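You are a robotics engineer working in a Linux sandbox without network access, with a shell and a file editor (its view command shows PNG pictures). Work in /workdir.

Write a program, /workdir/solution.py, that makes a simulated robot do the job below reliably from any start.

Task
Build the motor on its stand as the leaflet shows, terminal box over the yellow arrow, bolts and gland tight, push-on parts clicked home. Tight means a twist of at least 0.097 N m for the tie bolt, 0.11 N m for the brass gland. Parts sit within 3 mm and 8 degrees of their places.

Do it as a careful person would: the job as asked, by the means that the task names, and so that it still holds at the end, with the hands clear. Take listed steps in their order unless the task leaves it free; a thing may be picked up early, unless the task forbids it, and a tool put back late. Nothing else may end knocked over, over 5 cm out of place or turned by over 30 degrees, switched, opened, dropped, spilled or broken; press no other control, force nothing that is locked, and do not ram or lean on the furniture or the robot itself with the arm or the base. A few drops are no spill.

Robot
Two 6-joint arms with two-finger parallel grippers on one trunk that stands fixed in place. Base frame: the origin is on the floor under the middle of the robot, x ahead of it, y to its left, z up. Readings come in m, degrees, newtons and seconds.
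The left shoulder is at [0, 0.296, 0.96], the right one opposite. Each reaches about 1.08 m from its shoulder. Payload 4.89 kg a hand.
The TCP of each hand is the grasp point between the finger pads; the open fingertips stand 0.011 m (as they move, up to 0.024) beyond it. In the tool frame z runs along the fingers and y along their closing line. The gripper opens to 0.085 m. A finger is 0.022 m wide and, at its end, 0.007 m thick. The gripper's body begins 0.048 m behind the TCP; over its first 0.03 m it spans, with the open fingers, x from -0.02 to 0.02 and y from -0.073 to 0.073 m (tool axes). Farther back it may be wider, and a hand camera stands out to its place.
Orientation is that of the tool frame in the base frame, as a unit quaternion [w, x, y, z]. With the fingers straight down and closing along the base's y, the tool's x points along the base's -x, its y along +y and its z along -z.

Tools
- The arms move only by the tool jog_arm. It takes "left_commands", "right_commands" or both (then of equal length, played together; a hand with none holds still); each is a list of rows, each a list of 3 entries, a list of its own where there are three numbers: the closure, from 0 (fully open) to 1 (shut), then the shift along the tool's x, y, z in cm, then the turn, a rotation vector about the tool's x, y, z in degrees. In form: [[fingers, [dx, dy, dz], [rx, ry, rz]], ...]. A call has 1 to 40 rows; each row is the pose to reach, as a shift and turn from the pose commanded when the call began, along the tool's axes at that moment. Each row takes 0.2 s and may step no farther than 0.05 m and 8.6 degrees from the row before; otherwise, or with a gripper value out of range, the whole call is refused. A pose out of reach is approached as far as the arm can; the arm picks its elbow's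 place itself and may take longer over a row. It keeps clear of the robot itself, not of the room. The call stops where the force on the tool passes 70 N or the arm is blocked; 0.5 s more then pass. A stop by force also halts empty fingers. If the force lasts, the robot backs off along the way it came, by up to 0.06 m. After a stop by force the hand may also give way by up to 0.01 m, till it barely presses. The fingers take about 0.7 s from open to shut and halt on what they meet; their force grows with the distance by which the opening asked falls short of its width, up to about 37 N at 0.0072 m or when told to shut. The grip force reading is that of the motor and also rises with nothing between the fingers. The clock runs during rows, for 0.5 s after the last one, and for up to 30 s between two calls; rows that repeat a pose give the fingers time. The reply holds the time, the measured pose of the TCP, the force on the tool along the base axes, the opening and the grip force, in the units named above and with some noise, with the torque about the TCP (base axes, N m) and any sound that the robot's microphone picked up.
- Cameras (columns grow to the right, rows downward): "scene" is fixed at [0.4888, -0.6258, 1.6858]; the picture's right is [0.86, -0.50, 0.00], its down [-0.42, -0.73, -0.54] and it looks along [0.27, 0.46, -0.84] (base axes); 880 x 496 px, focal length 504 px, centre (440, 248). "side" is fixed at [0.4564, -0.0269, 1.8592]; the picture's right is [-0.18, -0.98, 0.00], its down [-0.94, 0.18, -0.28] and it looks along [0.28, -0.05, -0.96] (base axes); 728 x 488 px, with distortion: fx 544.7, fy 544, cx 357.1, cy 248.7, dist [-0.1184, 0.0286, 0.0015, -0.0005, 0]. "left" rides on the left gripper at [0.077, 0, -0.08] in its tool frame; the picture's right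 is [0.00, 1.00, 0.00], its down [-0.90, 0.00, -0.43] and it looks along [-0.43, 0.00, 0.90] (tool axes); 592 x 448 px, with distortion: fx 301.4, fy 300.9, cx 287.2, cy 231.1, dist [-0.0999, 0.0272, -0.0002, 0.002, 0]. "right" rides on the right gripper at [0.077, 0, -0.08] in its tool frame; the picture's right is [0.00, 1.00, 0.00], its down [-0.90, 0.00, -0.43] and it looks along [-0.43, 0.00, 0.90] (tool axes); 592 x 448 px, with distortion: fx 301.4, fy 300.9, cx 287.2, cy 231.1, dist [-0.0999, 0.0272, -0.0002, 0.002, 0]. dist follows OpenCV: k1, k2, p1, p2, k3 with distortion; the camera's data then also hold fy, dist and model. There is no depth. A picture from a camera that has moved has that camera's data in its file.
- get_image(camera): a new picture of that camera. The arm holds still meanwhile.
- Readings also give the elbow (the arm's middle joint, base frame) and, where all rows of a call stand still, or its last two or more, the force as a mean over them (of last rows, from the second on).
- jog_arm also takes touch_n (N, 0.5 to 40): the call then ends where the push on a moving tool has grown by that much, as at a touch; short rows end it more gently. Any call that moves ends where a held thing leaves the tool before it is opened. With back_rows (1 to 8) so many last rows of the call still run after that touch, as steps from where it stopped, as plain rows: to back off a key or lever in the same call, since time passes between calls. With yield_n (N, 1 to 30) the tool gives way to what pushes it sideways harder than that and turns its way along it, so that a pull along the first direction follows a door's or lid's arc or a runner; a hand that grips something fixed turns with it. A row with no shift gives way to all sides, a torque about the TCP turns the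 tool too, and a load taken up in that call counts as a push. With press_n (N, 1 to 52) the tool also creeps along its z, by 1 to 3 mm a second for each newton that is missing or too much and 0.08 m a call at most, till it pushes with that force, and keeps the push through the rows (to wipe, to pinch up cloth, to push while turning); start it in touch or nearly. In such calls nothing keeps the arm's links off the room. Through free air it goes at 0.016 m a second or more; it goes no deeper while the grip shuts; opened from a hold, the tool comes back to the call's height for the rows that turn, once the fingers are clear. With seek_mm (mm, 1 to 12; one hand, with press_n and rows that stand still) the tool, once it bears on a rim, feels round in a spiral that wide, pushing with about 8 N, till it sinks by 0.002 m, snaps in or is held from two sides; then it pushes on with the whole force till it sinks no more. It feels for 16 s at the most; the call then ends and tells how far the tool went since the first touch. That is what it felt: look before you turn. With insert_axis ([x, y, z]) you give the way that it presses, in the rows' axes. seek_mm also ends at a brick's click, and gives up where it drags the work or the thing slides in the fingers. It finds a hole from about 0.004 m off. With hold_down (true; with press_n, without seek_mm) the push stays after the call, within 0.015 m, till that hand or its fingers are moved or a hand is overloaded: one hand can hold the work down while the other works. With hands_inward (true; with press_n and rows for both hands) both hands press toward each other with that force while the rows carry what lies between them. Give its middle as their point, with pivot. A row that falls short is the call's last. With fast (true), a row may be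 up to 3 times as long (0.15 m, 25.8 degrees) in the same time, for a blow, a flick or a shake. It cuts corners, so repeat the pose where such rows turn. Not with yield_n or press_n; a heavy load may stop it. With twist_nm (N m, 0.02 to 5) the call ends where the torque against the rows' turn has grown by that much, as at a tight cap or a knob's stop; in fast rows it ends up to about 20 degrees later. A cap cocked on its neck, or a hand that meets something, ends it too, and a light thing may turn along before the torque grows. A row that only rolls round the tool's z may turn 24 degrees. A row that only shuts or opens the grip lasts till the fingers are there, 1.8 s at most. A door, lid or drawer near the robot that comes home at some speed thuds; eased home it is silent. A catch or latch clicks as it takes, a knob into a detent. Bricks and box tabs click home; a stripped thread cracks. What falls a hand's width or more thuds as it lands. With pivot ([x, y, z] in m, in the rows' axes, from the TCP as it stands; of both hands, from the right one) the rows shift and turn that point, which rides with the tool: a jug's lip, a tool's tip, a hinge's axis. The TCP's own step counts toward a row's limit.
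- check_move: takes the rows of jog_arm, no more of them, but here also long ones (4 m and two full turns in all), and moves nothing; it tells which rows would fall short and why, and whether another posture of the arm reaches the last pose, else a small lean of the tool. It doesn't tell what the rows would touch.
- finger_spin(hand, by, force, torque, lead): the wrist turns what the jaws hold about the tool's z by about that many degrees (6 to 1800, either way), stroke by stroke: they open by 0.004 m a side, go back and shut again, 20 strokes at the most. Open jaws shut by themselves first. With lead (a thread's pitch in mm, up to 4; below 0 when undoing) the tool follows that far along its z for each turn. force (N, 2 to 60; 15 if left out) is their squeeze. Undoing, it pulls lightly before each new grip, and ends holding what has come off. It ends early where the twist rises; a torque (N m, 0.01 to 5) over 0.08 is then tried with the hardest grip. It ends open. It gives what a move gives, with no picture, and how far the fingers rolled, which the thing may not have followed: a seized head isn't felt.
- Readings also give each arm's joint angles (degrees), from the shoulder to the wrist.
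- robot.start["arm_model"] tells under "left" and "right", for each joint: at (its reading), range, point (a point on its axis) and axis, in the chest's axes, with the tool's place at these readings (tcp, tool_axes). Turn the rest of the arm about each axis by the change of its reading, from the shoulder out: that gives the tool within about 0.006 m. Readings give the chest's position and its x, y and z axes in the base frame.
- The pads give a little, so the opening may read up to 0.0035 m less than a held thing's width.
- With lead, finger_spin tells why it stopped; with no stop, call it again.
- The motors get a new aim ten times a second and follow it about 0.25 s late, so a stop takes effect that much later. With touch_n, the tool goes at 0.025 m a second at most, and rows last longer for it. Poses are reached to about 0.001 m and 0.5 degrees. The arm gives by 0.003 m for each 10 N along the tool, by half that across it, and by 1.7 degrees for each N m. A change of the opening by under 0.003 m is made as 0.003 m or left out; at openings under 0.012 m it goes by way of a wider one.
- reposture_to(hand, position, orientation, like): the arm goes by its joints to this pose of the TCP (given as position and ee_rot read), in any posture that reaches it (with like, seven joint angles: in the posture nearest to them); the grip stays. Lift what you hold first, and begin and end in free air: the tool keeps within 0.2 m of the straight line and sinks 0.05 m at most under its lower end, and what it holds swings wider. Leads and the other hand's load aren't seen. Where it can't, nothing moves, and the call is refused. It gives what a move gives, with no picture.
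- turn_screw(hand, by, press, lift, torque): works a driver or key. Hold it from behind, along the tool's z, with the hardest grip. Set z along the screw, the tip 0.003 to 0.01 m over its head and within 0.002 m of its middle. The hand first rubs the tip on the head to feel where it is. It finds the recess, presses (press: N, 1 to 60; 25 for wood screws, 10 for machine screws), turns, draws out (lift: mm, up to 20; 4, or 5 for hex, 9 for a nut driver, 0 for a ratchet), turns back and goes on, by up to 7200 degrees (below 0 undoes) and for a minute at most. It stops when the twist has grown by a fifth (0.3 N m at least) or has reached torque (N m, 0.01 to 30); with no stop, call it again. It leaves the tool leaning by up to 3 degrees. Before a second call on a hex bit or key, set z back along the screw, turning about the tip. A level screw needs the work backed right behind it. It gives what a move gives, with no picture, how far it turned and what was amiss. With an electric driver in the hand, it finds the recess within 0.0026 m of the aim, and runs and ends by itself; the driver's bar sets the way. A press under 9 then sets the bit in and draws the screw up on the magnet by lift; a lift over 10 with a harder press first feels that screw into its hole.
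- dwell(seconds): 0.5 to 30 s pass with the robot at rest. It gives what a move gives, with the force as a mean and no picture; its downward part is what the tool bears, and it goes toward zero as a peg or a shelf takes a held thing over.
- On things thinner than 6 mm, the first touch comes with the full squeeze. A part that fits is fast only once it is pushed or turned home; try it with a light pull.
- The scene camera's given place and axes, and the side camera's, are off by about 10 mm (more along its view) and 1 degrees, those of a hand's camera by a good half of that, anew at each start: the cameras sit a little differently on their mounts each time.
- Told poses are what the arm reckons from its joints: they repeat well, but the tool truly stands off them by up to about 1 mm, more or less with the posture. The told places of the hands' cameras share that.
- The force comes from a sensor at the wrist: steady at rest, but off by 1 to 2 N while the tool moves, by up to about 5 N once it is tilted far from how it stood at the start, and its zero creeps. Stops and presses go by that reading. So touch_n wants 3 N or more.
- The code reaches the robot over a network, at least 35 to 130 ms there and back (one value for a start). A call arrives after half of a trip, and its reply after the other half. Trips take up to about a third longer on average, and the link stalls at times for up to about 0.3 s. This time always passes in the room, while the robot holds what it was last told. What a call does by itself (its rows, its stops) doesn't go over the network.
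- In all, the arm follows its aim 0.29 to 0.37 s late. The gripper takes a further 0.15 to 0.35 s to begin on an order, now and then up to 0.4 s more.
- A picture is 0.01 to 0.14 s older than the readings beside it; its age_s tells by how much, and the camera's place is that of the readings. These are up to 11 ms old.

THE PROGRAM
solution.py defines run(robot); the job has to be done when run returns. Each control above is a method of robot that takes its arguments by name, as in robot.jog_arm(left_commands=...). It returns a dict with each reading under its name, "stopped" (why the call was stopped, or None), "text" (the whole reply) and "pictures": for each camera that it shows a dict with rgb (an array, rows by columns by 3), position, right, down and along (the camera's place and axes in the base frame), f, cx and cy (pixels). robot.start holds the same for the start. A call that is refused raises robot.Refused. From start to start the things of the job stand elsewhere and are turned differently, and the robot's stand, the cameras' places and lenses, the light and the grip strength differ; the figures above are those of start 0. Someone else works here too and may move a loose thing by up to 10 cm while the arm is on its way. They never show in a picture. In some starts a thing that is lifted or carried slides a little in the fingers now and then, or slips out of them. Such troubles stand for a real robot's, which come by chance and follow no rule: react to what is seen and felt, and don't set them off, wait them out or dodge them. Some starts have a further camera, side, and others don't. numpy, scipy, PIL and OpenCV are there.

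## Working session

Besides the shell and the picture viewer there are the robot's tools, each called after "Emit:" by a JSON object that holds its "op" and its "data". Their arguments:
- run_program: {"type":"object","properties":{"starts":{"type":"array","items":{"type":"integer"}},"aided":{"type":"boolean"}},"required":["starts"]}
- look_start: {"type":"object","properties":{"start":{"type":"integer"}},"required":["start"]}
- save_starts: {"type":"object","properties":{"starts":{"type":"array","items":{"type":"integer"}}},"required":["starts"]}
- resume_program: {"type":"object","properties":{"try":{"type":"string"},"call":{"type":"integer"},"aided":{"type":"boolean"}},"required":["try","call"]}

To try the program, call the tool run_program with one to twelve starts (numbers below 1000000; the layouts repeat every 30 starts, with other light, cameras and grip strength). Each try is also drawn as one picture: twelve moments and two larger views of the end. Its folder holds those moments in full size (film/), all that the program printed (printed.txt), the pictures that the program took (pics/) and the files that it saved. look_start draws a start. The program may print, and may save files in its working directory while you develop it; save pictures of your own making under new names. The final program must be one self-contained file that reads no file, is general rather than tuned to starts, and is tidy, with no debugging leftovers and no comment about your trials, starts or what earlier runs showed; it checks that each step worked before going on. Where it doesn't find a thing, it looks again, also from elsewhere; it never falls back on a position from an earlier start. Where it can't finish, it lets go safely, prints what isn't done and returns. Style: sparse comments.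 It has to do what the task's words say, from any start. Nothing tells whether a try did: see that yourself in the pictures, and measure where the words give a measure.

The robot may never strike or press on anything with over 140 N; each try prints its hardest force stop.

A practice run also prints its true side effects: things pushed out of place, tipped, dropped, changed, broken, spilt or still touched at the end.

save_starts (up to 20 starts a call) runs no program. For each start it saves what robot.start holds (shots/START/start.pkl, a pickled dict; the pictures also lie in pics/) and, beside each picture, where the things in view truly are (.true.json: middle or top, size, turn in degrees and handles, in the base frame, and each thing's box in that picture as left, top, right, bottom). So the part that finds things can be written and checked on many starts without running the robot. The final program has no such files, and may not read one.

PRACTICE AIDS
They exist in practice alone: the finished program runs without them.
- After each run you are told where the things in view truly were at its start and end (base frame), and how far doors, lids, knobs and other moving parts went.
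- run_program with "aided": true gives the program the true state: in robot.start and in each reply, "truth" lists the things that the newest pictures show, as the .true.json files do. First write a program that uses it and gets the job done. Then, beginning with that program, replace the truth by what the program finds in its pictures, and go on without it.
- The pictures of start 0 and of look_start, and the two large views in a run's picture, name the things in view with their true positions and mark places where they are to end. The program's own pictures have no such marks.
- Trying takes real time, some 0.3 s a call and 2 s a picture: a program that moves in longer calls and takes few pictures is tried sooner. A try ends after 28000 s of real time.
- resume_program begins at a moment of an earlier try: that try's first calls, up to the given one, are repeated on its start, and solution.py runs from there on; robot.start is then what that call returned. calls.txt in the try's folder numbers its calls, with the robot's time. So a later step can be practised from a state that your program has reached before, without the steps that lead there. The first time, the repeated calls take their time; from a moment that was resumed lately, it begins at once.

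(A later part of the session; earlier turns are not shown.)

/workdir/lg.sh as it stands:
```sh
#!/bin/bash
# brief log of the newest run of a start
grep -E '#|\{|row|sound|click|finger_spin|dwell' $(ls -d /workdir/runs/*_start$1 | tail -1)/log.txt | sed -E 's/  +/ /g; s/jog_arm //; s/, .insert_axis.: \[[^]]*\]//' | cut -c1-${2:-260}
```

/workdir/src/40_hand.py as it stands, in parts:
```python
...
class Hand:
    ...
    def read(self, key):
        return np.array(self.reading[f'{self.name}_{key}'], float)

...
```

```bash
cd /workdir && cat dev/log.py dev/x1.py dev/r.py tmp/pics.py tmp/p2.py tmp/f1.py; sed -n 1,200p tmp/lab.py
```

```text
# ---- development aids
import pickle, os, time, sys
np.set_printoptions(precision=1, suppress=True, linewidth=200)
KINDS={'motor flange':'flange','stator frame':'stator','rear shield':'shield','small rotor':'rotor','sealed bearing':'bearing','preload washer':'washer','shaft seal':'seal','motor capacitor':'capacitor','terminal block':'block','tie bolt':'bolt','brass gland':'gland','terminal box lid':'lid'}
class Spy:
    def __init__(self, robot, calls=0):
        global SPY; SPY = self
        self.__dict__.update(robot=robot, calls=calls, truth=[], log=open('log.txt', 'w', buffering=1), start=robot.start, Refused=robot.Refused)
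    def __getattr__(self, name):
        f = getattr(self.robot, name)
        def call(**k):
            r = f(**k)
            self.calls += 1
            if r.get('truth') is not None: self.truth = r['truth']
            if name == 'get_image':
                print(self.calls, 'image', k['camera'], file=self.log)
            else:
                h = k.get('hand') or ('right' if 'right_commands' in k else 'left')
                opts = {a: (np.round(b, 2).tolist() if isinstance(b, list) else b) for a, b in k.items() if 'commands' not in a}
                rows = k.get(h + '_commands')
                extra = [l for l in r['text'].split('\n') if not l.startswith(('t:', 'left_', 'right_', 'chest', 'truth', 'stopped')) and 'joints allow' not in l]
                print(self.calls, f"{r['t']:.0f}s", name, h[0], len(rows) if rows else '', opts or '', 'p', np.array(r[h + '_position']) * 1000, 'F', np.array(r[h + '_force']),
                      f"o {r[h + '_opening'] * 1000:.1f} g {r[h + '_grip_force']:.0f}", (r['stopped'] or '').replace('the force on the tool changed by as much as was asked; the commanded pose now lies on the row\'s line, as far along as the tool got', 'touch').replace('stopped in ', ''), ' | '.join(extra)[:400], file=self.log)
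            return r
        return call
    def note(self, *a): print('   #', *a, file=self.log)
def centre(kind, pose):
    return carry(pose, np.array([-0.019, -0.022, 0.04]) if kind == 'stator' else SHAPES[kind].middle)
def versus(spy, kind, pose):
    T = [t for t in spy.truth if KINDS.get(t['name']) == kind]
    if not T: return 'no truth'
    c = centre(kind, pose); t = min(T, key=lambda t: norm(t['centre'] - c))
    return f"est-true {(c - t['centre']) / MM} tilt {angle(pose[:3, 2], Z):.1f}/{t['tilt']} yaw {heading(pose[:3, 0]):.1f}/{t['yaw']} true {np.array(t['centre']) * 1000} {np.array(t['foot_top_z']) * 1000 - 725}"
def save(spy, bench):
    def plain(v):
        if isinstance(v, Thing): return ('thing', v.name)
        if isinstance(v, Hand): return ('hand', v.name)
        return v
    d = {'calls': spy.calls, 'bench': {k: v for k, v in bench.__dict__.items() if k not in ('hands', 'things')},
         'hands': [{k: plain(v) if k != 'reading' else {a: c for a, c in v.items() if a not in ('pictures', 'truth')} for k, v in h.__dict__.items() if k not in ('robot', 'colours') and not callable(v)} for h in bench.hands],
         'things': {n: {k: plain(v) for k, v in t.__dict__.items() if k != 'shape'} for n, t in bench.things.items()}}
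    big = {k: d['bench'].pop(k) for k in list(d['bench']) if isinstance(d['bench'][k], np.ndarray) and d['bench'][k].size > 1000}
    if 'big' not in spy.__dict__:
        spy.big = os.path.abspath('big.npz'); np.savez_compressed(spy.big, **big, **{h.name: h.colours for h in bench.hands})
    d['big'] = spy.big
    pickle.dump(d, open(f'state{spy.calls}.pkl', 'wb'))
    spy.note('saved', spy.calls)
def load(robot, path, cls=None):
    d = pickle.load(open(path, 'rb')); spy = Spy(robot, d['calls']) if robot else None; big = dict(np.load(d['big']))
    if spy: spy.big = d['big']
    bench = object.__new__(cls or Bench); bench.__dict__.update(d['bench']); bench.things = {}; bench.hands = []
    for n, t in d['things'].items():
        bench.things[n] = o = object.__new__(Thing); o.__dict__.update(t); o.shape = SHAPES[o.kind]
    for h in d['hands']:
        o = object.__new__(Hand); o.__dict__.update(h); o.robot = spy; o.colours = big.pop(o.name); bench.hands.append(o)
    for o in bench.hands + list(bench.things.values()):
        for k, v in o.__dict__.items():
            if isinstance(v, tuple) and len(v) == 2 and isinstance(v[0], str) and v[0] == 'thing': o.__dict__[k] = bench.things[v[1]]
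    bench.__dict__.update(big)
    return spy, bench
SPY = None
def note(*a):
    if SPY is None: return
    a = list(a)
    if len(a) > 2 and isinstance(a[1], Thing) and a[2] is not None:
        a = [a[0], a[1].name, *a[3:], versus(SPY, a[1].kind, a[2])]
    SPY.note(*[round(float(v), 2) if isinstance(v, (float, np.floating)) else v.name if isinstance(v, Thing) else v for v in a])

def at(x, y, z): return frame(np.array([x, y, z]) * MM)
def height(hand): return ((hand.pose @ hand.grip)[2, 3] - BENCH) / MM
def tip(hand): return (hand.pose[2, 3] + hand.pose[2, 2] * tip_depth(hand.opening) - BENCH) / MM
def press(hand, n, rows=6, **k):
    r = hand.jog([hand.pose] * rows, press_n=n, insert_axis=(hand.pose[:3, :3].T @ -Z).tolist(), **k)
    note(f'foot at {height(hand):.1f}' if hand.load else '', f'tip at {tip(hand):.1f}')
def hover(b, hand, receiver, rel_goal, over, spread=(2, 2, 0.3, 0.3, 0.3, 1)):
    tool = receiver.pose @ rel_goal @ inverse(hand.grip)
    top = shifted(tool, (over + 0.025) * Z)
    b.travel(hand, hand.within_reach(shifted(top, -0.07 * unit(np.cross(tool[:3, 1], -Z)) + 0.01 * Z))); views = [hand.look()]
    b.travel(hand, top); views.append(hand.look())
    b.check_grip(hand)
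    before = receiver.middle
    m = b.refit(receiver, views, spread)
    note('receiver', receiver, receiver.pose, *m, (receiver.middle - before) / MM)
    return receiver.pose @ rel_goal @ inverse(hand.grip)
def check(b, hand, thing, spread=(2, 2, 4, 2, 2, 2)):
    R, p = hand.pose[:3, :3], hand.pose[:3, 3] - 0.03 * Z
    views = [b.look_at(hand, p, R, hh, off) for hh, off in ((0.15, 0.11), (0.17, 0))]
    m = b.refit(thing, views, spread)
    note('placed', thing, thing.pose, *m, (inverse(b.things['stand'].pose) @ thing.pose)[:3, 3] / MM)
def snap(t, z):
    t.pose = frame((*t.pose[:2, 3], BENCH + z * MM), turn(Z, heading(t.pose[:3, 0])))
def aside(b, name):
    t = b.things[name]
    b.put_down(*b.fetch(t, lambda relief: b.rests(t, relief, False)))
def clear(b):
    S = b.things['stand']; final = [(SHAPES['stator'], S.pose @ at(0, 0, 43)), (SHAPES['flange'], S.pose @ at(0, 0, 35))]
    rel = Relief(b.ground * 0, final)
    for t in list(b.things.values()):
        if t.loose and (rel.levels[-1][cell_of(carry(t.pose, t.shape.points), FINE, rel.bare.shape)] > 0.5).any():
            note('in the way', t.name); aside(b, t.name)
def insert(b, name, *a, **k):
    for _ in range(3):
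        try: return insert1(b, name, *a, **k)
        except Dropped as e:
            note('DROPPED', name); hand = [h for h in b.hands if h.load][0]; b.let_go(hand, WIDE); b.recover(b.things[name])
def insert1(b, name, receiver, xy, release, mouth, forces=(14,), known=True, pushes=(), z=None, look=True):
    T = b.things; S = T['stand']; t = T[name]; R = T[receiver]
    goal = S.pose @ at(*xy, release)
    hand, pose, width, gap = b.fetch(t, lambda relief: [Stop(t.kind, goal, relief, b.hands)])
    tool = pose @ inverse(hand.grip)
    top = shifted(tool, (mouth - release + 25) * MM * Z)
    b.travel(hand, hand.within_reach(shifted(top, -0.07 * unit(np.cross(tool[:3, 1], -Z)) + 0.01 * Z))); views = [hand.look()]
    b.travel(hand, top); views.append(hand.look())
    b.check_grip(hand)
    before = R.middle
    m = b.refit(R, views, (3, 3, 0.3, 1, 1, 0) if receiver == 'rotor' else (2, 2, 0.3, 0.1, 0.1, 1))
    note('receiver', R, R.pose, *m, (R.middle - before) / MM)
    spin = wrapped(heading(R.pose[:3, 0]) - heading(S.pose[:3, 0]), 90) if receiver != 'rotor' else 0
    base = carry(R.pose, (0, 0, 0.175 if receiver == 'rotor' else R.shape.points[:, 2].max()))
    pose = frame((*(base[:2] + (turn(Z, spin) @ S.pose[:3, :3])[:2, :2] @ np.array(xy) * MM), pose[2, 3]), turn(Z, spin) @ pose[:3, :3])
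    tool = pose @ inverse(hand.grip)
    hand.settle(shifted(tool, (mouth - release + 5) * MM * Z))
    for k in range(3):
        h0 = height(hand); press(hand, 7, int(min(h0 - release, 78) / 3) + 6)
        if height(hand) < release + 1.5 or height(hand) > h0 - 2: break
    if known and height(hand) > release + 2:
        press(hand, 12, 5, seek_mm=3)
    for n in forces: press(hand, n)
    b.let_go(hand, width + 2 * gap); hand.rise(0.03); t.loose = False
    if z: snap(t, z)
    if pushes:
        hand.rise(max(mouth - release - 20, 1) * MM if receiver == 'rotor' else 0.001)
        o = 0.013 if receiver == 'rotor' and t.kind != 'cowl' else 0.0
        R0 = turn(Z, heading(tool[:3, 1]) - 90) @ DOWN
        over = frame((*pose[:2, 3], t.pose[2, 3] + t.shape.points[:, 2].max() + tip_depth(o) + 0.008), R0)
        b.travel(hand, shifted(over, 0.05 * Z), o); hand.settle(shifted(over, 0.05 * Z)); hand.feel(over, 5, 5 * MM)
        for n in pushes: press(hand, n, 8)
        t.pose[2, 3] = BENCH + tip(hand) * MM - t.shape.points[:, 2].max()
        hand.rise(0.06); hand.set_fingers(0.06)
    if look: check(b, hand, t)
    if z: snap(t, z)
    save(SPY, b)
    return hand, tool
def screw(b, name, z, w, lead):
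    t = b.things[name]; hand = b.hands[0]
    tool = frame((*t.pose[:2, 3], t.pose[2, 3] + z * MM + tip_depth(w * MM)), turn(Z, heading(t.pose[:3, 3] - b.things['stand'].pose[:3, 3]) + (180 if t.kind == 'bolt' else 20)) @ DOWN)
    if abs(hand.posture(tool)[1]) > 90: tool = tool @ frame(rotation=turn(Z, 180))
    b.travel(hand, shifted(tool, 0.03 * Z), (w + 10) * MM); hand.settle(shifted(tool, 0.03 * Z)); hand.feel(tool, 5, 3 * MM)
    for k in range(5):
        hand.reading = SPY.finger_spin(hand=hand.name, by=360, torque=0.13, lead=lead); note('tip', tip(hand), hand.read('joint angles')[6]); hand.look(); note(versus(SPY, t.kind, t.pose))
        if 'tight' in hand.reading['text'] or 'twist' in hand.reading['text']: break
    hand.closure = float(np.interp(hand.opening, OPENINGS, CLOSURES)); hand.rise(0.03); check(b, hand, t); save(SPY, b)
def run(robot):
    spy = Spy(robot); b = Bench(spy); b.survey(); save(spy, b); T = b.things
    clear(b)
    insert(b, 'flange', 'stand', (0, 0), 35, 42, z=35, look=False)
    insert(b, 'bearing', 'flange', (0, 0), 52, 55, z=47.6, look=False)
    insert(b, 'stator', 'flange', (0, 0), 43, 52, z=43, look=False)
    insert(b, 'rotor', 'stator', (0, 0), 12.6, 76, z=12.6, look=False)
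    insert(b, 'second bearing', 'rotor', (0, 0), 122.6, 188, z=122.6, look=False, forces=())
    insert(b, 'washer', 'rotor', (0, 0), 134.5, 188, z=132.6, forces=())
    insert(b, 'shield', 'stator', (0, 0), 123, 188, z=123)
    insert(b, 'first bolt', 'shield', EARS[3], 54, 135, forces=(), known=False)
    screw(b, 'first bolt', 89, 13, 0.8)
    insert(b, 'capacitor', 'stator', CUP, 47, 77, known=False, pushes=(6, 15, 30))
    insert(b, 'block', 'stator', BOX, 67, 91, forces=(), pushes=(6, 15, 30))
    insert(b, 'gland', 'stator', BOSS, 87, 92, known=False, forces=())
    screw(b, 'gland', 13, 20, 1.5)
    insert(b, 'lid', 'stator', BOX, 91, 92, known=False, forces=(), pushes=(6, 15, 30))
    insert(b, 'seal', 'rotor', (0, 0), 149, 188, known=False, forces=(), pushes=(6, 15, 30))
    insert(b, 'fan', 'rotor', (0, 0), 152, 188, known=False, forces=(), pushes=(6, 15, 30))
    insert(b, 'collar', 'rotor', (0, 0), 180, 188, known=False, forces=(), pushes=(6, 15, 30))
    insert(b, 'cowl', 'shield', (0, 0), 127, 190, known=False, forces=(), pushes=(6, 15, 30, 45))
import sys,glob,cv2,numpy as np
run=sorted(glob.glob(f'/workdir/runs/*{sys.argv[1]}*'))[-1]
fs=sorted(glob.glob(run+'/pics/*.png'))
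ims=[]
for a in sys.argv[2:]:
    f=fs[int(a)] if a.startswith('-') else [x for x in fs if x.split('/')[-1].startswith(a.zfill(3))][0]
    im=cv2.imread(f)[::-1,::-1]; im=(255*(im/255.)**0.8).astype(np.uint8); ims.append(im); print(f.split('/')[-1],end=' ')
c=2 if len(ims)<=4 else 3
while len(ims)%c: ims.append(ims[0]*0)
cv2.imwrite('/workdir/tmp/a.png',np.vstack([np.hstack(ims[i:i+c]) for i in range(0,len(ims),c)]))
exec(open('tmp/lab.py').read())
hands,views,truth=survey(25); H=list(hands.values())
S=frame((0.82,0.1,BENCH),turn(Z,-90)); ground=np.full((900,1700),BENCH,np.float32)
def at(x,y,z,yaw=0): return S@frame(np.array([x,y,z])*MM,turn(Z,yaw))
A=[('stand',at(0,0,0)),('flange',at(0,0,35)),('stator',at(0,0,43)),('rotor',at(0,0,12.6)),('shield',at(0,0,123))]+[('bolt',at(*e,50)) for e in EARS]
def t(kind,xy,zs,extra):
    rel=Relief(ground,[(SHAPES[k],p) for k,p in A+extra])
    for z in zs:
        s=Stop(kind,at(*xy,z),rel,H); c=s.costs[0]; o=np.argsort(c)[:2]; line=f'{kind} {z} n={np.isfinite(c).sum()}'
        for i in o:
            if np.isfinite(c[i]):
                p,tool,w,g=s.way(0,i); G=inverse(at(*xy,z))@tool
                line+=f' | {c[i]:.1f} w{w/MM:.0f} g{g/MM:.0f} tip{((G[:3,3]+G[:3,2]*tip_depth(w))/MM).round()} a{G[:3,2].round(1)}'
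        print(line)
G=[('gland',at(*BOSS,83))]
t('block',BOX,(60,67,72),[]); t('block',BOX,(67,72,78),G); t('gland',BOSS,(83,87,92),[]); t('lid',BOX,(86,89,91,93),G); t('capacitor',CUP,(47,),[]); t('bolt',EARS[3],(50,54),[])
exec(open('tmp/lab.py').read())
def centre(kind,pose):
    return carry(pose,np.array([-0.0205,-0.023,0.04]) if kind=='stator' else SHAPES[kind].middle)
def detect(n):
    hands,views,truth=survey(n); t0=time.time()
    outline,backdrop=bench_map(views); outline&=~backdrop
    found={}; support=np.full(GRID.shape[:2],BENCH); line=f'{n}:'
    allowed=cv2.erode(outline.astype(np.uint8),disc(2))>0
    for kind in ('tray','stand','flange','cowl','stator','shield','fan','rotor','capacitor','block','lid','gland'):
        t=time.time(); things=[(SHAPES[k.split('#')[0]],p) for k,p in found.items()]
        for v in views: draw_ground(v,things,outline)
        r,p=find(kind,views,things,allowed,support)
        if p is None: line+=f' {kind} NONE'; continue
        found[kind]=p; T=[x for x in truth if KIND[x['name']]==kind]; e=''
        if T:
            d=norm(centre(kind,p)-T[0]['centre'])/MM; dt=angle(p[:3,2],Z)-T[0]['tilt']
            if d>3 or abs(dt)>5: e=f'[d{d:.0f} t{dt:.0f}]'
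        line+=f' {kind[:4]} {r:.2f}{e}'
        if kind in('tray','stand'):
            line+=f'({heading(p[:3,0]):.0f})'
            pts=carry(inverse(p),np.dstack([GRID,0*support+BENCH+0.005])); support[SHAPES[kind].solids[0].distance(pts)<0]=BENCH+0.01
        if kind=='tray':
            for k,at in PEGS.items(): found[k.replace('second bearing','bearing#')]=p@frame(np.r_[at,22]*MM)
            for i,at in enumerate(RACK): found[f'bolt#{i}']=p@frame(np.r_[at,10]*MM)
    print(line,f'{time.time()-t0:.0f}s',flush=True)
    pickle.dump(found,open(f'tmp/found{n}.pk','wb'))
if __name__=='__main__':
    import multiprocessing as mp
    cv2.setNumThreads(1)
    with mp.Pool(2) as P: P.map(detect,[int(a) for a in sys.argv[1:]] or STARTS,1)
import sys,glob,pickle,time,json,os
for f in sorted(glob.glob('/workdir/src/*.py')):
    if os.path.basename(f)<os.environ.get('UPTO','99'): exec(compile(open(f).read(),f,'exec'))
np.set_printoptions(precision=4,suppress=True,linewidth=160)
TZ=0.725
class H: pass
def oldview(run,name,cache={}):
    p=pickle.load(open(f'{run}/{name}.pkl','rb'))
    h=H(); x=pickle.load(open(run+'/cal.pk','rb'))[p['hand']]; h.eye=frame(x[:3],Rotation.from_rotvec(x[3:]).as_matrix()); h.name=p['hand']
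    return View(p,h,p['open'])
def overlay(view,items,scale=3,size=None,others=()):
    allp=[]
    for shape,pose in items:
        allp.append(edge_marks(shape,pose,view,others)[1])
    P=np.vstack(allp)
    if len(P)==0: return np.zeros((size or 50,size or 50,3),np.uint8)
    c=(P.min(0)+P.max(0))/2; h=(P.max(0)-P.min(0)).max()/2+8
    if size: scale=size/(2*h)
    n=int(round(2*h*scale)); M=np.array([[-scale,0,scale*(c[0]+h)],[0,-scale,scale*(c[1]+h)]])
    im=cv2.warpAffine(view.rgb[...,::-1].copy(),M,(n,n),flags=cv2.INTER_CUBIC)
    im=(255*(im/255.)**0.75).astype(np.uint8)
    for P,col in zip(allp,itertools.cycle([(0,0,255),(255,0,255),(0,255,255)])):
        for q in P@M[:,:2].T+M[:,2]: cv2.circle(im,(int(q[0]*8),int(q[1]*8)),7,col,-1,cv2.LINE_AA,3)
    return im
def sheet(ims,cols,out):
    h=max(i.shape[0] for i in ims);w=max(i.shape[1] for i in ims)
    ims=[np.pad(i,((0,h-i.shape[0]),(0,w-i.shape[1]),(0,0))) for i in ims]
    while len(ims)%cols: ims.append(np.zeros_like(ims[0]))
    cv2.imwrite(out,np.vstack([np.hstack(ims[i:i+cols]) for i in range(0,len(ims),cols)]))
def dims(shape,items,span=5):
    """per line: fitted outward, z, x, y offsets (mm)"""
    out=[]
    lines=list(shape.lines)
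    for li,line in enumerate(lines):
        c=(line[:,:3].min(0)+line[:,:3].max(0))/2
        A=[];E=[];W=[]
        for pose,view in items:
            eye=carry(inverse(pose),view.pose[:3,3])
            class S: pass
            s=S(); s.edges=lambda e:[line]; s.hides=shape.hides
            pts,pix,nor,sl,w=edge_marks(s,pose,view)
            if len(pts)<2: continue
            loc=carry(inverse(pose),pts); sl=sl@pose[:3,:3]
            idx=np.argmin(norm(loc[:,None]-line[None,:,:3]),1); t=line[idx,3:]
            outw=np.cross(t,Z)
            off=np.arange(-span,span+.1,0.5)
            e,h=edge_peaks(view.edge_strength(pix[:,None]+off[:,None]*nor[:,None],nor[:,None]),off*0.5); e=e*2
            A.append(np.c_[(sl*outw).sum(1),sl[:,2],sl[:,0],sl[:,1]]*MM);E.append(e);W.append(w*h/(h+6))
        if not A: continue
        A=np.vstack(A);E=np.concatenate(E);W=np.concatenate(W);x=np.zeros(4)
        for it in range(10):
            t=W/(1+((E-A@x)/0.7)**2); x=np.linalg.solve((A.T*t)@A+np.eye(4)*0.5,(A.T*t)@E)
        if abs(line[0,5])<0.5: print(f'  line {li} c={np.round(c/MM,1)} half={np.round((line[:,:2].max(0)-c[:2])/MM,1)} out {x[0]:+.2f} z {x[1]:+.2f} xy {x[2]:+.2f} {x[3]:+.2f} q {t.sum()/len(t):.2f}')
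def up(x,y,z,yaw=0): return frame((x,y,z),turn(Z,yaw))
class Bot: pass
def survey(n,cal=True):
    f=sorted(glob.glob(f'/workdir/runs/*_start{n}/survey.pkl'))[-1]
    d=pickle.load(open(f,'rb')); b=Bot(); b.start=d['start']
    hands={k:Hand(b,k) for k in('left','right')}; views=[]; truth={}
    for name,pic,reading,tr in d['views']:
        h=hands[name]; h.reading=reading; v=View(pic,h); views.append(v)
        for t in tr or []: truth[(t['name'],round(t['centre'][0],2),round(t['centre'][1],2))]=t
    c=f[:-4]+'.cal'
    for h in hands.values(): h.colours=colour_table([v for v in views if v.hand is h])
    if cal:
        if os.path.exists(c) and cal!='new':
            for k,m in pickle.load(open(c,'rb')).items(): hands[k].mount=m
        else:
            for h in hands.values():
                t=time.time(); k=calibrate(h,[v for v in views if v.hand is h]); e=inverse(MOUNT)@h.mount
                0 and print(n,h.name,k,(e[:3,3]/MM).round(1),np.degrees(rotvec(e[:3,:3])).round(2),round(time.time()-t,1))
            pickle.dump({k:h.mount for k,h in hands.items()},open(c,'wb'))
    return hands,views,list(truth.values())
STARTS=sorted({int(f.split('_start')[1].split('/')[0]) for f in glob.glob('/workdir/runs/*_start*/survey.pkl')})
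def ortho(views,z=0.74,s=1/0.0016,xr=(0.58,1.1),yr=(-0.52,0.42)):
    xx,yy=np.meshgrid(np.arange(xr[1],xr[0],-1/s),np.arange(yr[1],yr[0],-1/s),indexing='ij')
    P=np.dstack([xx,yy,0*xx+z]); best=np.full(xx.shape,9.); out=np.zeros(xx.shape+(3,),np.uint8)
    for v in views:
        uv=v.project(P).astype(np.float32); d=norm(P[...,:2]-v.pose[:2,3]); ok=v.inside(uv)&((uv[...,1]<270)|(abs(uv[...,0]-290)<95))&(d<best)
        out[ok]=cv2.remap(v.rgb,uv,None,cv2.INTER_LINEAR)[ok]; best[ok]=d[ok]
    return out[...,::-1].copy()
KIND={'motor flange':'flange','stator frame':'stator','rear shield':'shield','small rotor':'rotor','sealed bearing':'bearing','preload washer':'washer','shaft seal':'seal','motor capacitor':'capacitor','terminal block':'block','tie bolt':'bolt','brass gland':'gland','terminal box lid':'lid'}
```

View /workdir/start0/pics/000_side.png

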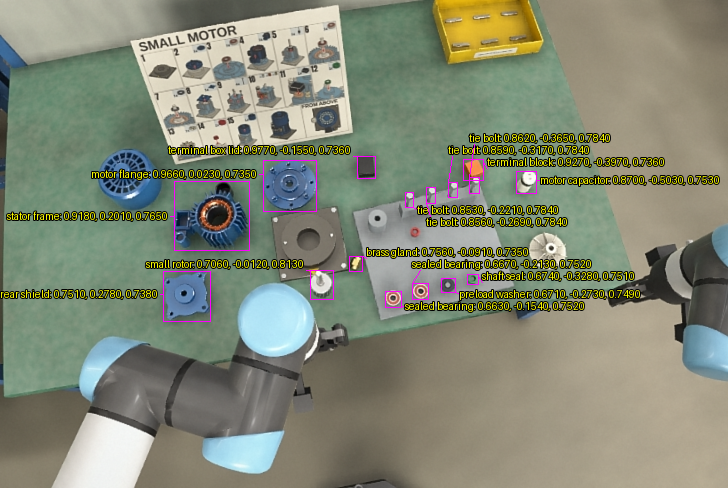

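View /workdir/start0/pics/000_scene.png

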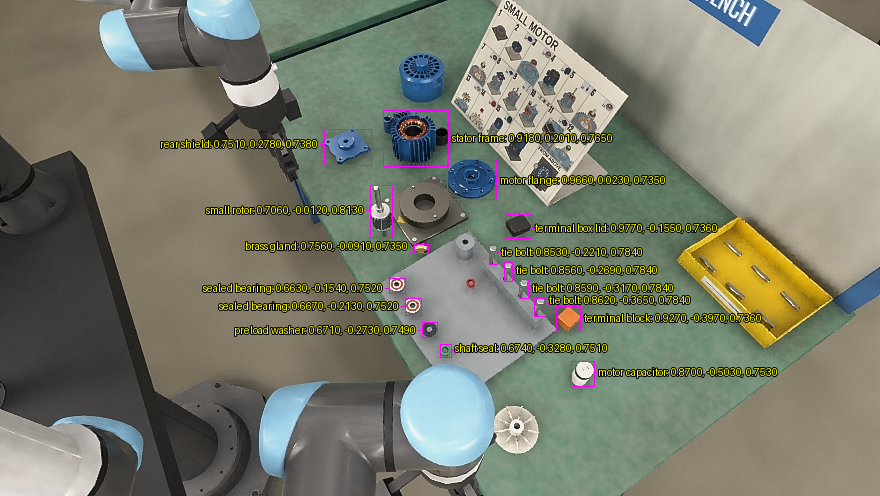

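```bash
cd /workdir && ls runs; ls runs/001* runs/002* runs/003* | head -80; ls tmp/g13; nproc; free -g
```

```text
003_start0
004_start20
005_start13
006_start0
006_start1
007_start0
007_start1
007_start11
007_start16
007_start19
007_start22
007_start24
007_start25
007_start3
007_start6
007_start8
007_start9
008_start25
009_start25
010_start25
011_start25
012_start25
013_start17
014_start17
015_start17
016_start17
017_start17
018_start17
019_start17
020_start17
021_start9
runs/003_start0:
calls.txt
film
film.png
pics
printed.txt
solution.py
cal.pk
grip_0_0_0.pkl
grip_0_0_1.pkl
grip_0_100_0.pkl
grip_0_100_1.pkl
grip_0_60_0.pkl
grip_0_60_1.pkl
grip_90_0_0.pkl
grip_90_0_1.pkl
grip_90_100_0.pkl
grip_90_100_1.pkl
grip_90_60_0.pkl
grip_90_60_1.pkl
2
               total        used        free      shared  buff/cache   available
Mem:               3           0           3           0           0           3
Swap:              0           0           0ls: cannot access 'runs/001*': No such file or directory
ls: cannot access 'runs/002*': No such file or directory
```

```bash
cd /workdir && ./lg.sh 9 220 | tail -150 | grep -vE 'saved' | head -170; cat runs/021*/printed.txt | tail -60
```

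```text
438 1048s r 14 {'touch_n': 7} p [ 954.6 -231. 754.2] F [ 0.4 -1.1 0.5] o 39.2 g 0 
 # grip gland 0.68 0.7 [ 0.7 -0.6 -0.1] est-true [ 1.4 -0.2 -1.3] tilt 90.4/93 yaw 44.7/45.0 true [650. 25. 758.] [22. 44.]
445 1060s r 6 {'touch_n': 6} p [649.3 24.5 760.9] F [ 0.7 -1.1 -0.1] o 22.8 g 39 
446 1063s r 20 {'touch_n': 3} p [649. 25.1 755. ] F [ 0.3 -1.1 0.9] o 22.8 g 39 row 12 (right hand): touch 
 # plan gland right 30.4 lean 38 23 8.0 direct
 # inspect gland 0.91 est-true [ 0.9 -0.3 -2.4] tilt 88.5/90 yaw 43.0/44.0 true [649. 25. 735.] [ 0. 20.]
 # plan gland left 39.7 lean 2 23 8.0 [639. 35. 735.]
 # inspect gland 1.06 est-true [ 0.3 -0.8 -1.4] tilt 88.3/90 yaw 43.5/44.0 true [649. 25. 735.] [ 0. 20.]
 # plan gland left 39.7 lean 2 23 8.0 [639. 35. 735.]
464 1102s l 13 {'touch_n': 7} p [648.4 25.4 754.4] F [-0.8 0.3 0.3] o 39.2 g 0 
 # grip gland 0.62 0.69 [ 0.3 -0.4 -0. ] est-true [ 0.5 -1.1 -1.6] tilt 89.6/92 yaw 44.6/45.0 true [650. 24. 757.] [21. 42.]
470 1111s l 6 {'touch_n': 6} p [648.5 25.4 760.3] F [-0.3 -0.2 0. ] o 22.8 g 39 
471 1114s l 19 {'touch_n': 3} p [649.3 25.3 754.8] F [-0.1 0. 0.2] o 22.8 g 39 row 13 (left hand): touch 
 # plan gland left 39.6 lean 0 23 8.0 [639. 35. 735.]
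 # inspect gland 1.09 est-true [ 0.5 -0.8 -1.5] tilt 88.3/90 yaw 44.1/45.0 true [649. 26. 735.] [ 0. 20.]
 # plan gland left 39.7 lean 2 23 8.0 [639. 35. 735.]
484 1139s l 13 {'touch_n': 7} p [648.7 26.5 754.6] F [-0.4 0. -0.5] o 39.2 g 0 
 # grip gland 0.62 0.68 [ 0.8 -0.5 -0. ] est-true [ 0.7 -1.6 -1.2] tilt 89.5/92 yaw 44.9/45.0 true [650. 25. 757.] [22. 43.]
490 1148s l 6 {'touch_n': 6} p [649. 25.2 760.6] F [-0.4 -0.1 -0.9] o 22.8 g 39 
491 1151s l 19 {'touch_n': 3} p [648.5 24.9 754.9] F [-0.1 -0.3 0.2] o 22.8 g 39 row 12 (left hand): touch 
 # plan gland left 39.6 lean 0 23 8.0 [639. 35. 735.]
 # inspect gland 1.03 est-true [ 0.7 -0.7 -2.4] tilt 88.1/90 yaw 43.8/45.0 true [648. 26. 735.] [ 0. 20.]
 # plan gland left 40.0 lean 2 23 8.0 [639. 35. 735.]
504 1177s l 14 {'touch_n': 7} p [648.2 25.9 753.1] F [-0.4 -0.5 -0.3] o 39.2 g 0 
 # grip gland 0.6 0.77 [-0.2 0.2 2.7] est-true [-0.1 -0.8 0.9] tilt 89.2/92 yaw 45.1/45.0 true [650. 25. 757.] [22. 43.]
510 1185s l 6 {'touch_n': 6} p [650.3 24.2 757.9] F [ 0.4 -0.3 -0.6] o 22.8 g 39 
511 1188s l 20 {'touch_n': 3} p [650.3 24. 753.7] F [-0.2 -0.2 0. ] o 22.8 g 39 row 9 (left hand): touch 
 # plan gland right 24.3 lean 45 23 8.0 direct
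 # inspect gland 0.86 est-true [-0. 0.2 0.5] tilt 88.9/90 yaw 44.5/45.0 true [650. 25. 735.] [ 0. 20.]
 # plan gland right 26.8 lean 44 23 8.0 direct
526 1223s r 13 {'touch_n': 7} p [661.8 13.4 752.3] F [-0.2 -1.4 1.9] o 39.2 g 0 
 # grip gland 0.71 0.73 [0.3 0.2 0.2] est-true [-0.8 -0. 1. ] tilt 0.7/1 yaw 150.2/149.0 true [741. 60. 856.] [116. 147.]
 # receiver stator 0.53 1157.32 [-0.4 -0.3 0.6] est-true [ 0.5 -1.2 1.2] tilt 0.1/0 yaw -89.4/-90.0 true [797. 118. 808.] [ 43. 123.]
542 1254s r 8 {'press_n': 7} p [731.1 42.6 849.6] F [-4.2 -4.2 6.8] o 22.8 g 39 
 # foot at 92.1 tip at 106.9
543 1256s r 7 {'press_n': 7} p [731.1 42.6 849.6] F [-4.2 -4. 6.9] o 22.8 g 39 
 # foot at 92.1 tip at 106.9
 # placed gland 0.87 144.38 [ 43.4 -80.8 94.5] est-true [ 0.7 -0.7 2.6] tilt 1.2/0 yaw 149.9/149.0 true [739. 57. 832.] [ 92. 123.]
558 1292s l 13 {'touch_n': 5} p [739.2 56.6 857.2] F [-0.2 -0.4 -0.7] o 29.2 g 0 
559 1312s finger_spin l {'hand': 'left', 'by': 360, 'torque': 0.13, 'lead': 1.5} p [739. 56.7 856.2] F [ 0.1 -0.3 -0.8] o 33.6 g 0 fingers rolled: 360.0 | strokes: 3
 # tip 107.2 -113.7
 # est-true [ 0.7 -0.7 3.6] tilt 1.2/0 yaw 149.9/169.0 true [739. 57. 831.] [ 90. 121.]
561 1340s finger_spin l {'hand': 'left', 'by': 360, 'torque': 0.13, 'lead': 1.5} p [739.2 57.5 855.2] F [ 0. -0.3 -0.4] o 29.6 g 0 fingers rolled: 360.0 | strokes: 3
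 # tip 105.81 -114.0
 # est-true [ 0.7 -0.7 5.6] tilt 1.2/0 yaw 149.9/168.0 true [739. 57. 829.] [ 89. 120.]
563 1368s finger_spin l {'hand': 'left', 'by': 360, 'torque': 0.13, 'lead': 1.5} p [738.9 57.5 853.6] F [-0.3 0. -0.4] o 29.6 g 0 fingers rolled: 360.0 | strokes: 3
 # tip 104.22 -113.7
 # est-true [ 0.7 -0.7 6.6] tilt 1.2/0 yaw 149.9/169.0 true [739. 57. 828.] [ 87. 118.]
565 1380s finger_spin l {'hand': 'left', 'by': 360, 'torque': 0.13, 'lead': 1.5} p [738.9 57.5 853.7] F [-0.1 -0.3 -0.7] o 29.6 g 0 the twist at the wrist rose to the torque asked for fingers rolled: 1.0 | strokes: 2
 # tip 104.32 -122.8
 # est-true [ 0.7 -0.7 6.6] tilt 1.2/0 yaw 149.9/159.0 true [739. 57. 828.] [ 87. 118.]
 # placed gland 0.75 230.76 [ 42.5 -82.1 87.9] est-true [-0.2 0.6 -0. ] tilt 2.4/0 yaw 151.5/159.0 true [739. 57. 828.] [ 87. 118.]
 # plan lid right 33.2 lean 11 36 8.0 [650. 24. 725.]
 # inspect lid 1.22 est-true [0.9 0.3 0.1] tilt 6.7/11 yaw 55.5/55.0 true [737. 4. 741.] [ 0. 32.]
 # plan lid right 28.3 lean 31 44 4.0 direct
586 1432s r 13 {'touch_n': 7} p [753.6 -5.2 767.2] F [ 0.3 -0.4 0.8] o 52.4 g 0 
 # grip lid 0.35 0.67 [-1.7 0. -7.9] est-true [ -4.9 0.4 -24.9] tilt 2.2/53 yaw 89.9/-91.0 true [743. 100. 870.] [124. 166.]
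 # receiver stator 0.54 1069.35 [2.1 2.6 0.2] est-true [2.6 1.5 1.4] tilt 0.1/0 yaw -89.3/-90.0 true [797. 118. 808.] [ 43. 123.]
602 1463s r 7 {'press_n': 7} p [725. 99.7 856.1] F [-1. -0.7 7. ] o 44.0 g 37 
 # foot at 87.4 tip at 112.5
612 1485s r 14 {'touch_n': 5} p [740.9 99.7 885.8] F [-1. 0. 0.5] o 0.0 g 29 row 10 (right hand): touch 
613 1487s r 8 {'press_n': 6} p [740.9 99.8 885.4] F [-1.8 -0.4 5.6] o 0.0 g 29 
 # tip at 135.4
614 1490s r 8 {'press_n': 15} p [741.4 100.4 884.8] F [-3.8 -2.1 14.8] o 0.0 g 29 
 # tip at 134.8
615 1492s r 8 {'press_n': 30} p [741.4 100.8 884.4] F [-8.7 -2.8 30.6] o 0.0 g 29 
 # tip at 134.4
 # placed lid 0.66 327.71 [ -0.2 -76. 110.5] est-true [-7.9 -0.1 -1.9] tilt 1.2/39 yaw 90.3/-90.0 true [752. 100. 848.] [103. 143.]
 # plan seal left 4.3 lean 0 22 8.0 direct
 # inspect seal 1.21 est-true [-0.1 -0.2 -0.4] tilt 1.5/0 yaw -42.3/-87.0 true [ 691. -235. 751.] [22. 30.]
 # plan seal left 4.7 lean 7 22 8.0 direct
633 1531s l 14 {'touch_n': 7} p [ 688.8 -232.9 775. ] F [-0.1 0.1 0. ] o 37.6 g 0 
 # grip seal 0.8 0.8 [ 1.4 -0.6 0.1] est-true [ 1.2 -0.2 -1.3] tilt 0.2/2 yaw -15.2/-60.0 true [820. 99. 943.] [213. 222.]
 # receiver rotor 0.58 113.38 [-1.7 0.3 -0. ] est-true [-0.7 -0. -0. ] tilt 0.2/0 yaw -14.5/64.0 true [820. 100. 825.] [ 13. 188.]
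646 1556s l 20 {'press_n': 7} p [815.3 100.8 937.4] F [0.1 0.5 8.3] o 22.0 g 38 
 # foot at 184.8 tip at 187.8
647 1560s l 17 {'press_n': 7} p [814.6 100.4 908.1] F [0.7 0.6 0.3] o 22.0 g 40 
 # foot at 155.5 tip at 158.4
648 1562s l 8 {'press_n': 7} p [814.6 100.7 895.8] F [-0.1 -1.3 8.6] o 22.0 g 39 
 # foot at 143.2 tip at 146.1
657 1581s l 13 {'touch_n': 5} p [819.2 99.9 909.4] F [ 0.7 -0.4 -0.6] o 12.8 g 0 
658 1583s l 8 {'press_n': 6} p [819.1 99.9 901.5] F [-0.3 0. 5.4] o 12.8 g 0 
 # tip at 151.3
659 1585s l 8 {'press_n': 15} p [819. 99.9 901.5] F [-2.2 1. 14.7] o 12.8 g 0 
 # tip at 151.3
660 1588s l 8 {'press_n': 30} p [818.9 99.8 901.5] F [-6.3 2.3 30.5] o 13.2 g 1 
 # tip at 151.3
 # placed seal 0.85 132.04 [ 0.1 -0.5 143.3] est-true [-0.3 -0.4 -1. ] tilt 0.5/0 yaw -15.1/-59.0 true [820. 100. 873.] [144. 152.]
 # plan fan right 3.0 lean 6 24 8.0 direct
 # inspect fan 1.24 no truth
 # plan fan right 3.0 lean 6 24 8.0 direct
678 1624s r 13 {'touch_n': 7} p [ 690.7 -342. 772.2] F [-0.7 -1.1 0.1] o 39.6 g 0 
 # grip fan 0.84 0.83 [-0. 0.1 0.1] no truth
 # receiver rotor 0.74 38.03 [0.4 0. 0. ] est-true [-0.3 -0. -0. ] tilt 0.2/0 yaw -14.5/64.0 true [820. 100. 825.] [ 13. 188.]
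691 1651s r 19 {'press_n': 7} p [816.7 93.6 918.5] F [ 0.2 -0.3 5.3] o 23.6 g 38 
 # foot at 153.3 tip at 169.6
696 1660s r 10 p [787.6 78.4 988.7] F [-0.3 -1.2 -0.8] o 12.4 g 0 right hand out of reach, approached as far as the arm can: row 7 (row 7: joint 3 at its end (1 is at the shoulder); short by 0.015 m and 0.0 degrees)
697 1661s r 11 p [788.7 79. 988. ] F [-0.1 -1. -0.1] o 12.4 g 0 right hand out of reach, approached as far as the arm can: row 2 (row 2: joint 3 at its end (1 is at the shoulder); short by 0.008 m and 0.0 degrees)
698 1662s r 11 p [789.5 79.7 987.8] F [ 0.2 -1.1 -0.1] o 12.4 g 0 right hand out of reach, approached as far as the arm can: row 2 (row 2: joint 3 at its end (1 is at the shoulder); short by 0.008 m and 0.0 degrees)
699 1663s r 11 p [790.8 80.6 987.5] F [ 0.4 -1.1 0.1] o 12.4 g 0 right hand out of reach, approached as far as the arm can: row 2 (row 2: joint 3 at its end (1 is at the shoulder); short by 0.008 m and 0.0 degrees)
700 1664s r 11 p [791.1 81.7 987.3] F [ 0.4 -1. -0.4] o 12.4 g 0 right hand out of reach, approached as far as the arm can: row 2 (row 2: joint 3 at its end (1 is at the shoulder); short by 0.008 m and 0.0 degrees)
701 1666s r 15 {'touch_n': 5} p [794. 83.4 979.2] F [ 0.1 -1. 0.2] o 12.4 g 0 right hand out of reach, approached as far as the arm can: row 4 (row 4: joint 3 at its end (1 is at the shoulder); short by 0.006 m and 0.0 d
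702 1668s r 8 {'press_n': 6} p [794.4 83.6 958.9] F [ 0.7 -0.4 -0.7] o 12.4 g 0 
 # tip at 208.7
703 1671s r 8 {'press_n': 15} p [794.3 83.8 914.8] F [-0.6 -1.7 6.7] o 12.4 g 0 
 # tip at 164.6
704 1673s r 8 {'press_n': 30} p [794.4 83.2 914.3] F [-6.8 -4.6 30.7] o 13.2 g 2 
 # tip at 164.1
 # placed fan 0.91 541.09 [ -0.1 -0.3 153.5] no truth
 # plan collar left 4.7 lean 8 19 8.0 direct
 # inspect collar 1.18 no truth
 # plan collar left 4.7 lean 8 19 8.0 direct
723 1712s l 14 {'touch_n': 7} p [ 812.9 -136.6 775.1] F [-0.7 -0.3 -0.3] o 34.4 g 0 
 # grip collar 0.92 0.92 [ 0.2 -0.3 -0. ] no truth
 # receiver rotor 0.71 83.55 [ 0.1 -0.9 -0. ] est-true [-0.2 -0.9 -0. ] tilt 0.3/0 yaw -14.5/64.0 true [820. 100. 825.] [ 13. 188.]
736 1735s l 10 {'press_n': 7} p [816.6 100.5 933.1] F [-0.6 0.5 7.4] o 18.8 g 39 
 # foot at 180.1 tip at 183.3
746 1757s l 13 {'touch_n': 5} p [819.7 97.9 946.4] F [-0.5 -0.7 -0.3] o 12.8 g 0 
747 1760s l 8 {'press_n': 6} p [820.2 98. 937.5] F [-0.7 -0.4 5.7] o 12.8 g 0 
 # tip at 187.3
748 1762s l 8 {'press_n': 15} p [820.2 98.3 937.2] F [-0.6 -1.2 15.4] o 13.2 g 1 
 # tip at 187.0
749 1764s l 8 {'press_n': 30} p [820.1 98. 936.8] F [-1.3 0.3 29. ] o 13.6 g 3 
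 # tip at 186.6
 # placed collar 0.93 137.77 [ -0.2 0.1 180. ] no truth
 # plan cowl left 0.3 lean 0 33 8.0 direct
 # inspect cowl 1.14 no truth
 # plan cowl left 0.3 lean 0 33 8.0 direct
766 1795s l 14 {'touch_n': 7} p [919.8 516.2 824.1] F [-0.1 -0.6 -0.6] o 48.8 g 0 
 # grip cowl 0.7 0.72 [-0.1 -0.1 -0.1] no truth
 # receiver shield 0.61 99.85 [ 1.2 0.9 -0. ] est-true [-0.3 -0.7 4.6] tilt 0.0/0 yaw 0.3/-180.0 true [820. 100. 856.] [118. 144.]
779 1822s l 28 {'press_n': 7} p [819.9 99.2 950.2] F [-0.8 -0.4 5.2] o 35.2 g 38 
 # foot at 127.3 tip at 201.4
789 1845s l 13 {'touch_n': 5} p [819.9 99.3 972.9] F [-0.5 -0.8 -0.4] o 0.0 g 32 
790 1847s l 8 {'press_n': 6} p [820.1 99.4 963.6] F [-1.3 -0.2 4.9] o 0.0 g 29 
 # tip at 213.6
791 1849s l 8 {'press_n': 15} p [820.2 99.4 963.4] F [-2.2 0.1 15.5] o 0.0 g 29 
 # tip at 213.4
792 1852s l 8 {'press_n': 30} p [820.1 99.2 962.4] F [-3.3 0.5 31. ] o 0.0 g 29 heard: snap
 # tip at 212.4
793 1854s l 8 {'press_n': 45} p [820. 99.2 962.3] F [-4.3 0.9 44.9] o 0.0 g 29 
 # tip at 212.3
 # placed cowl 0.75 2149.86 [ 0.3 -0.7 126.8] no truth
```

```bash
cd /workdir && ls runs/021_start9 | head -50; ls runs/021_start9/film; cat runs/021_start9/printed.txt | tail -5; ls runs/003_start0/pics | head -40; python - <<'E'
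import json
print(open('/workdir/shots/9/pics/000_side.true.json').read()[:1500] if __import__('os').path.exists('/workdir/shots/9/pics/000_side.true.json') else __import__('os').listdir('/workdir/shots/9'))
E
```

```text
big.npz
calls.txt
film
film.png
log.txt
pics
printed.txt
solution.py
state116.pkl
state184.pkl
state211.pkl
state243.pkl
state27.pkl
state275.pkl
state310.pkl
state332.pkl
state380.pkl
state428.pkl
state551.pkl
state572.pkl
state60.pkl
state622.pkl
state667.pkl
state711.pkl
state756.pkl
state800.pkl
state88.pkl
00_0s.png
01_81s.png
02_118s.png
03_187s.png
04_261s.png
05_411s.png
06_576s.png
07_880s.png
08_1035s.png
09_1278s.png
10_1520s.png
11_1863s.png
000_left.json
000_left.png
000_right.json
000_right.png
000_scene.json
000_scene.png
000_side.json
000_side.png
003_left.json
003_left.png
006_left.json
006_left.png
008_left.json
008_left.png
010_left.json
010_left.png
012_left.json
012_left.png
014_left.json
014_left.png
017_left.json
017_left.png
{"time_s": 0.0, "things": [{"name": "motor flange", "centre": [0.734, 0.299, 0.735], "size": [0.12, 0.12, 0.02], "yaw": -150.0, "tilt": 0, "foot_top_z": [0.725, 0.745], "box": [233, 232, 285, 281]}, {"name": "stator frame", "centre": [0.912, 0.304, 0.765], "size": [0.146, 0.153, 0.08], "yaw": 6.0, "tilt": 0, "foot_top_z": [0.725, 0.805], "box": [258, 148, 326, 217]}, {"name": "rear shield", "centre": [0.669, 0.531, 0.738], "size": [0.096, 0.096, 0.026], "yaw": -126.0, "tilt": 0, "foot_top_z": [0.725, 0.751], "box": [152, 220, 181, 244]}, {"name": "small rotor", "centre": [0.911, 0.135, 0.813], "size": [0.044, 0.044, 0.175], "yaw": 100.0, "tilt": 0, "foot_top_z": [0.725, 0.9], "box": [344, 182, 364, 221]}, {"name": "sealed bearing", "centre": [0.682, -0.06, 0.752], "size": [0.032, 0.032, 0.01], "yaw": -87.0,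 "tilt": 0, "foot_top_z": [0.747, 0.757], "box": [388, 328, 403, 344]}, {"name": "sealed bearing", "centre": [0.685, -0.12, 0.752], "size": [0.032, 0.032, 0.01], "yaw": -87.0, "tilt": 0, "foot_top_z": [0.747, 0.757], "box": [414, 337, 430, 353]}, {"name": "preload washer", "centre": [0.688, -0.18, 0.749], "size": [0.03, 0.03, 0.004], "yaw": -87.0, "tilt": 0, "foot_top_z": [0.747, 0.751], "box": [442, 348, 455, 362]}, {"name": "shaft seal", "centre": [0.691, -0.235, 0.751], "size": [0.022, 0.022, 0.008], "yaw": -87.0, "tilt": 0, "foot_top_z": [0.747, 0.755], "box": [468, 357, 478, 369]}, {"name": "motor capacitor", "centre": [0.962, 0.031, 0.753], "size": [0.03, 0.03, 0.056]
```

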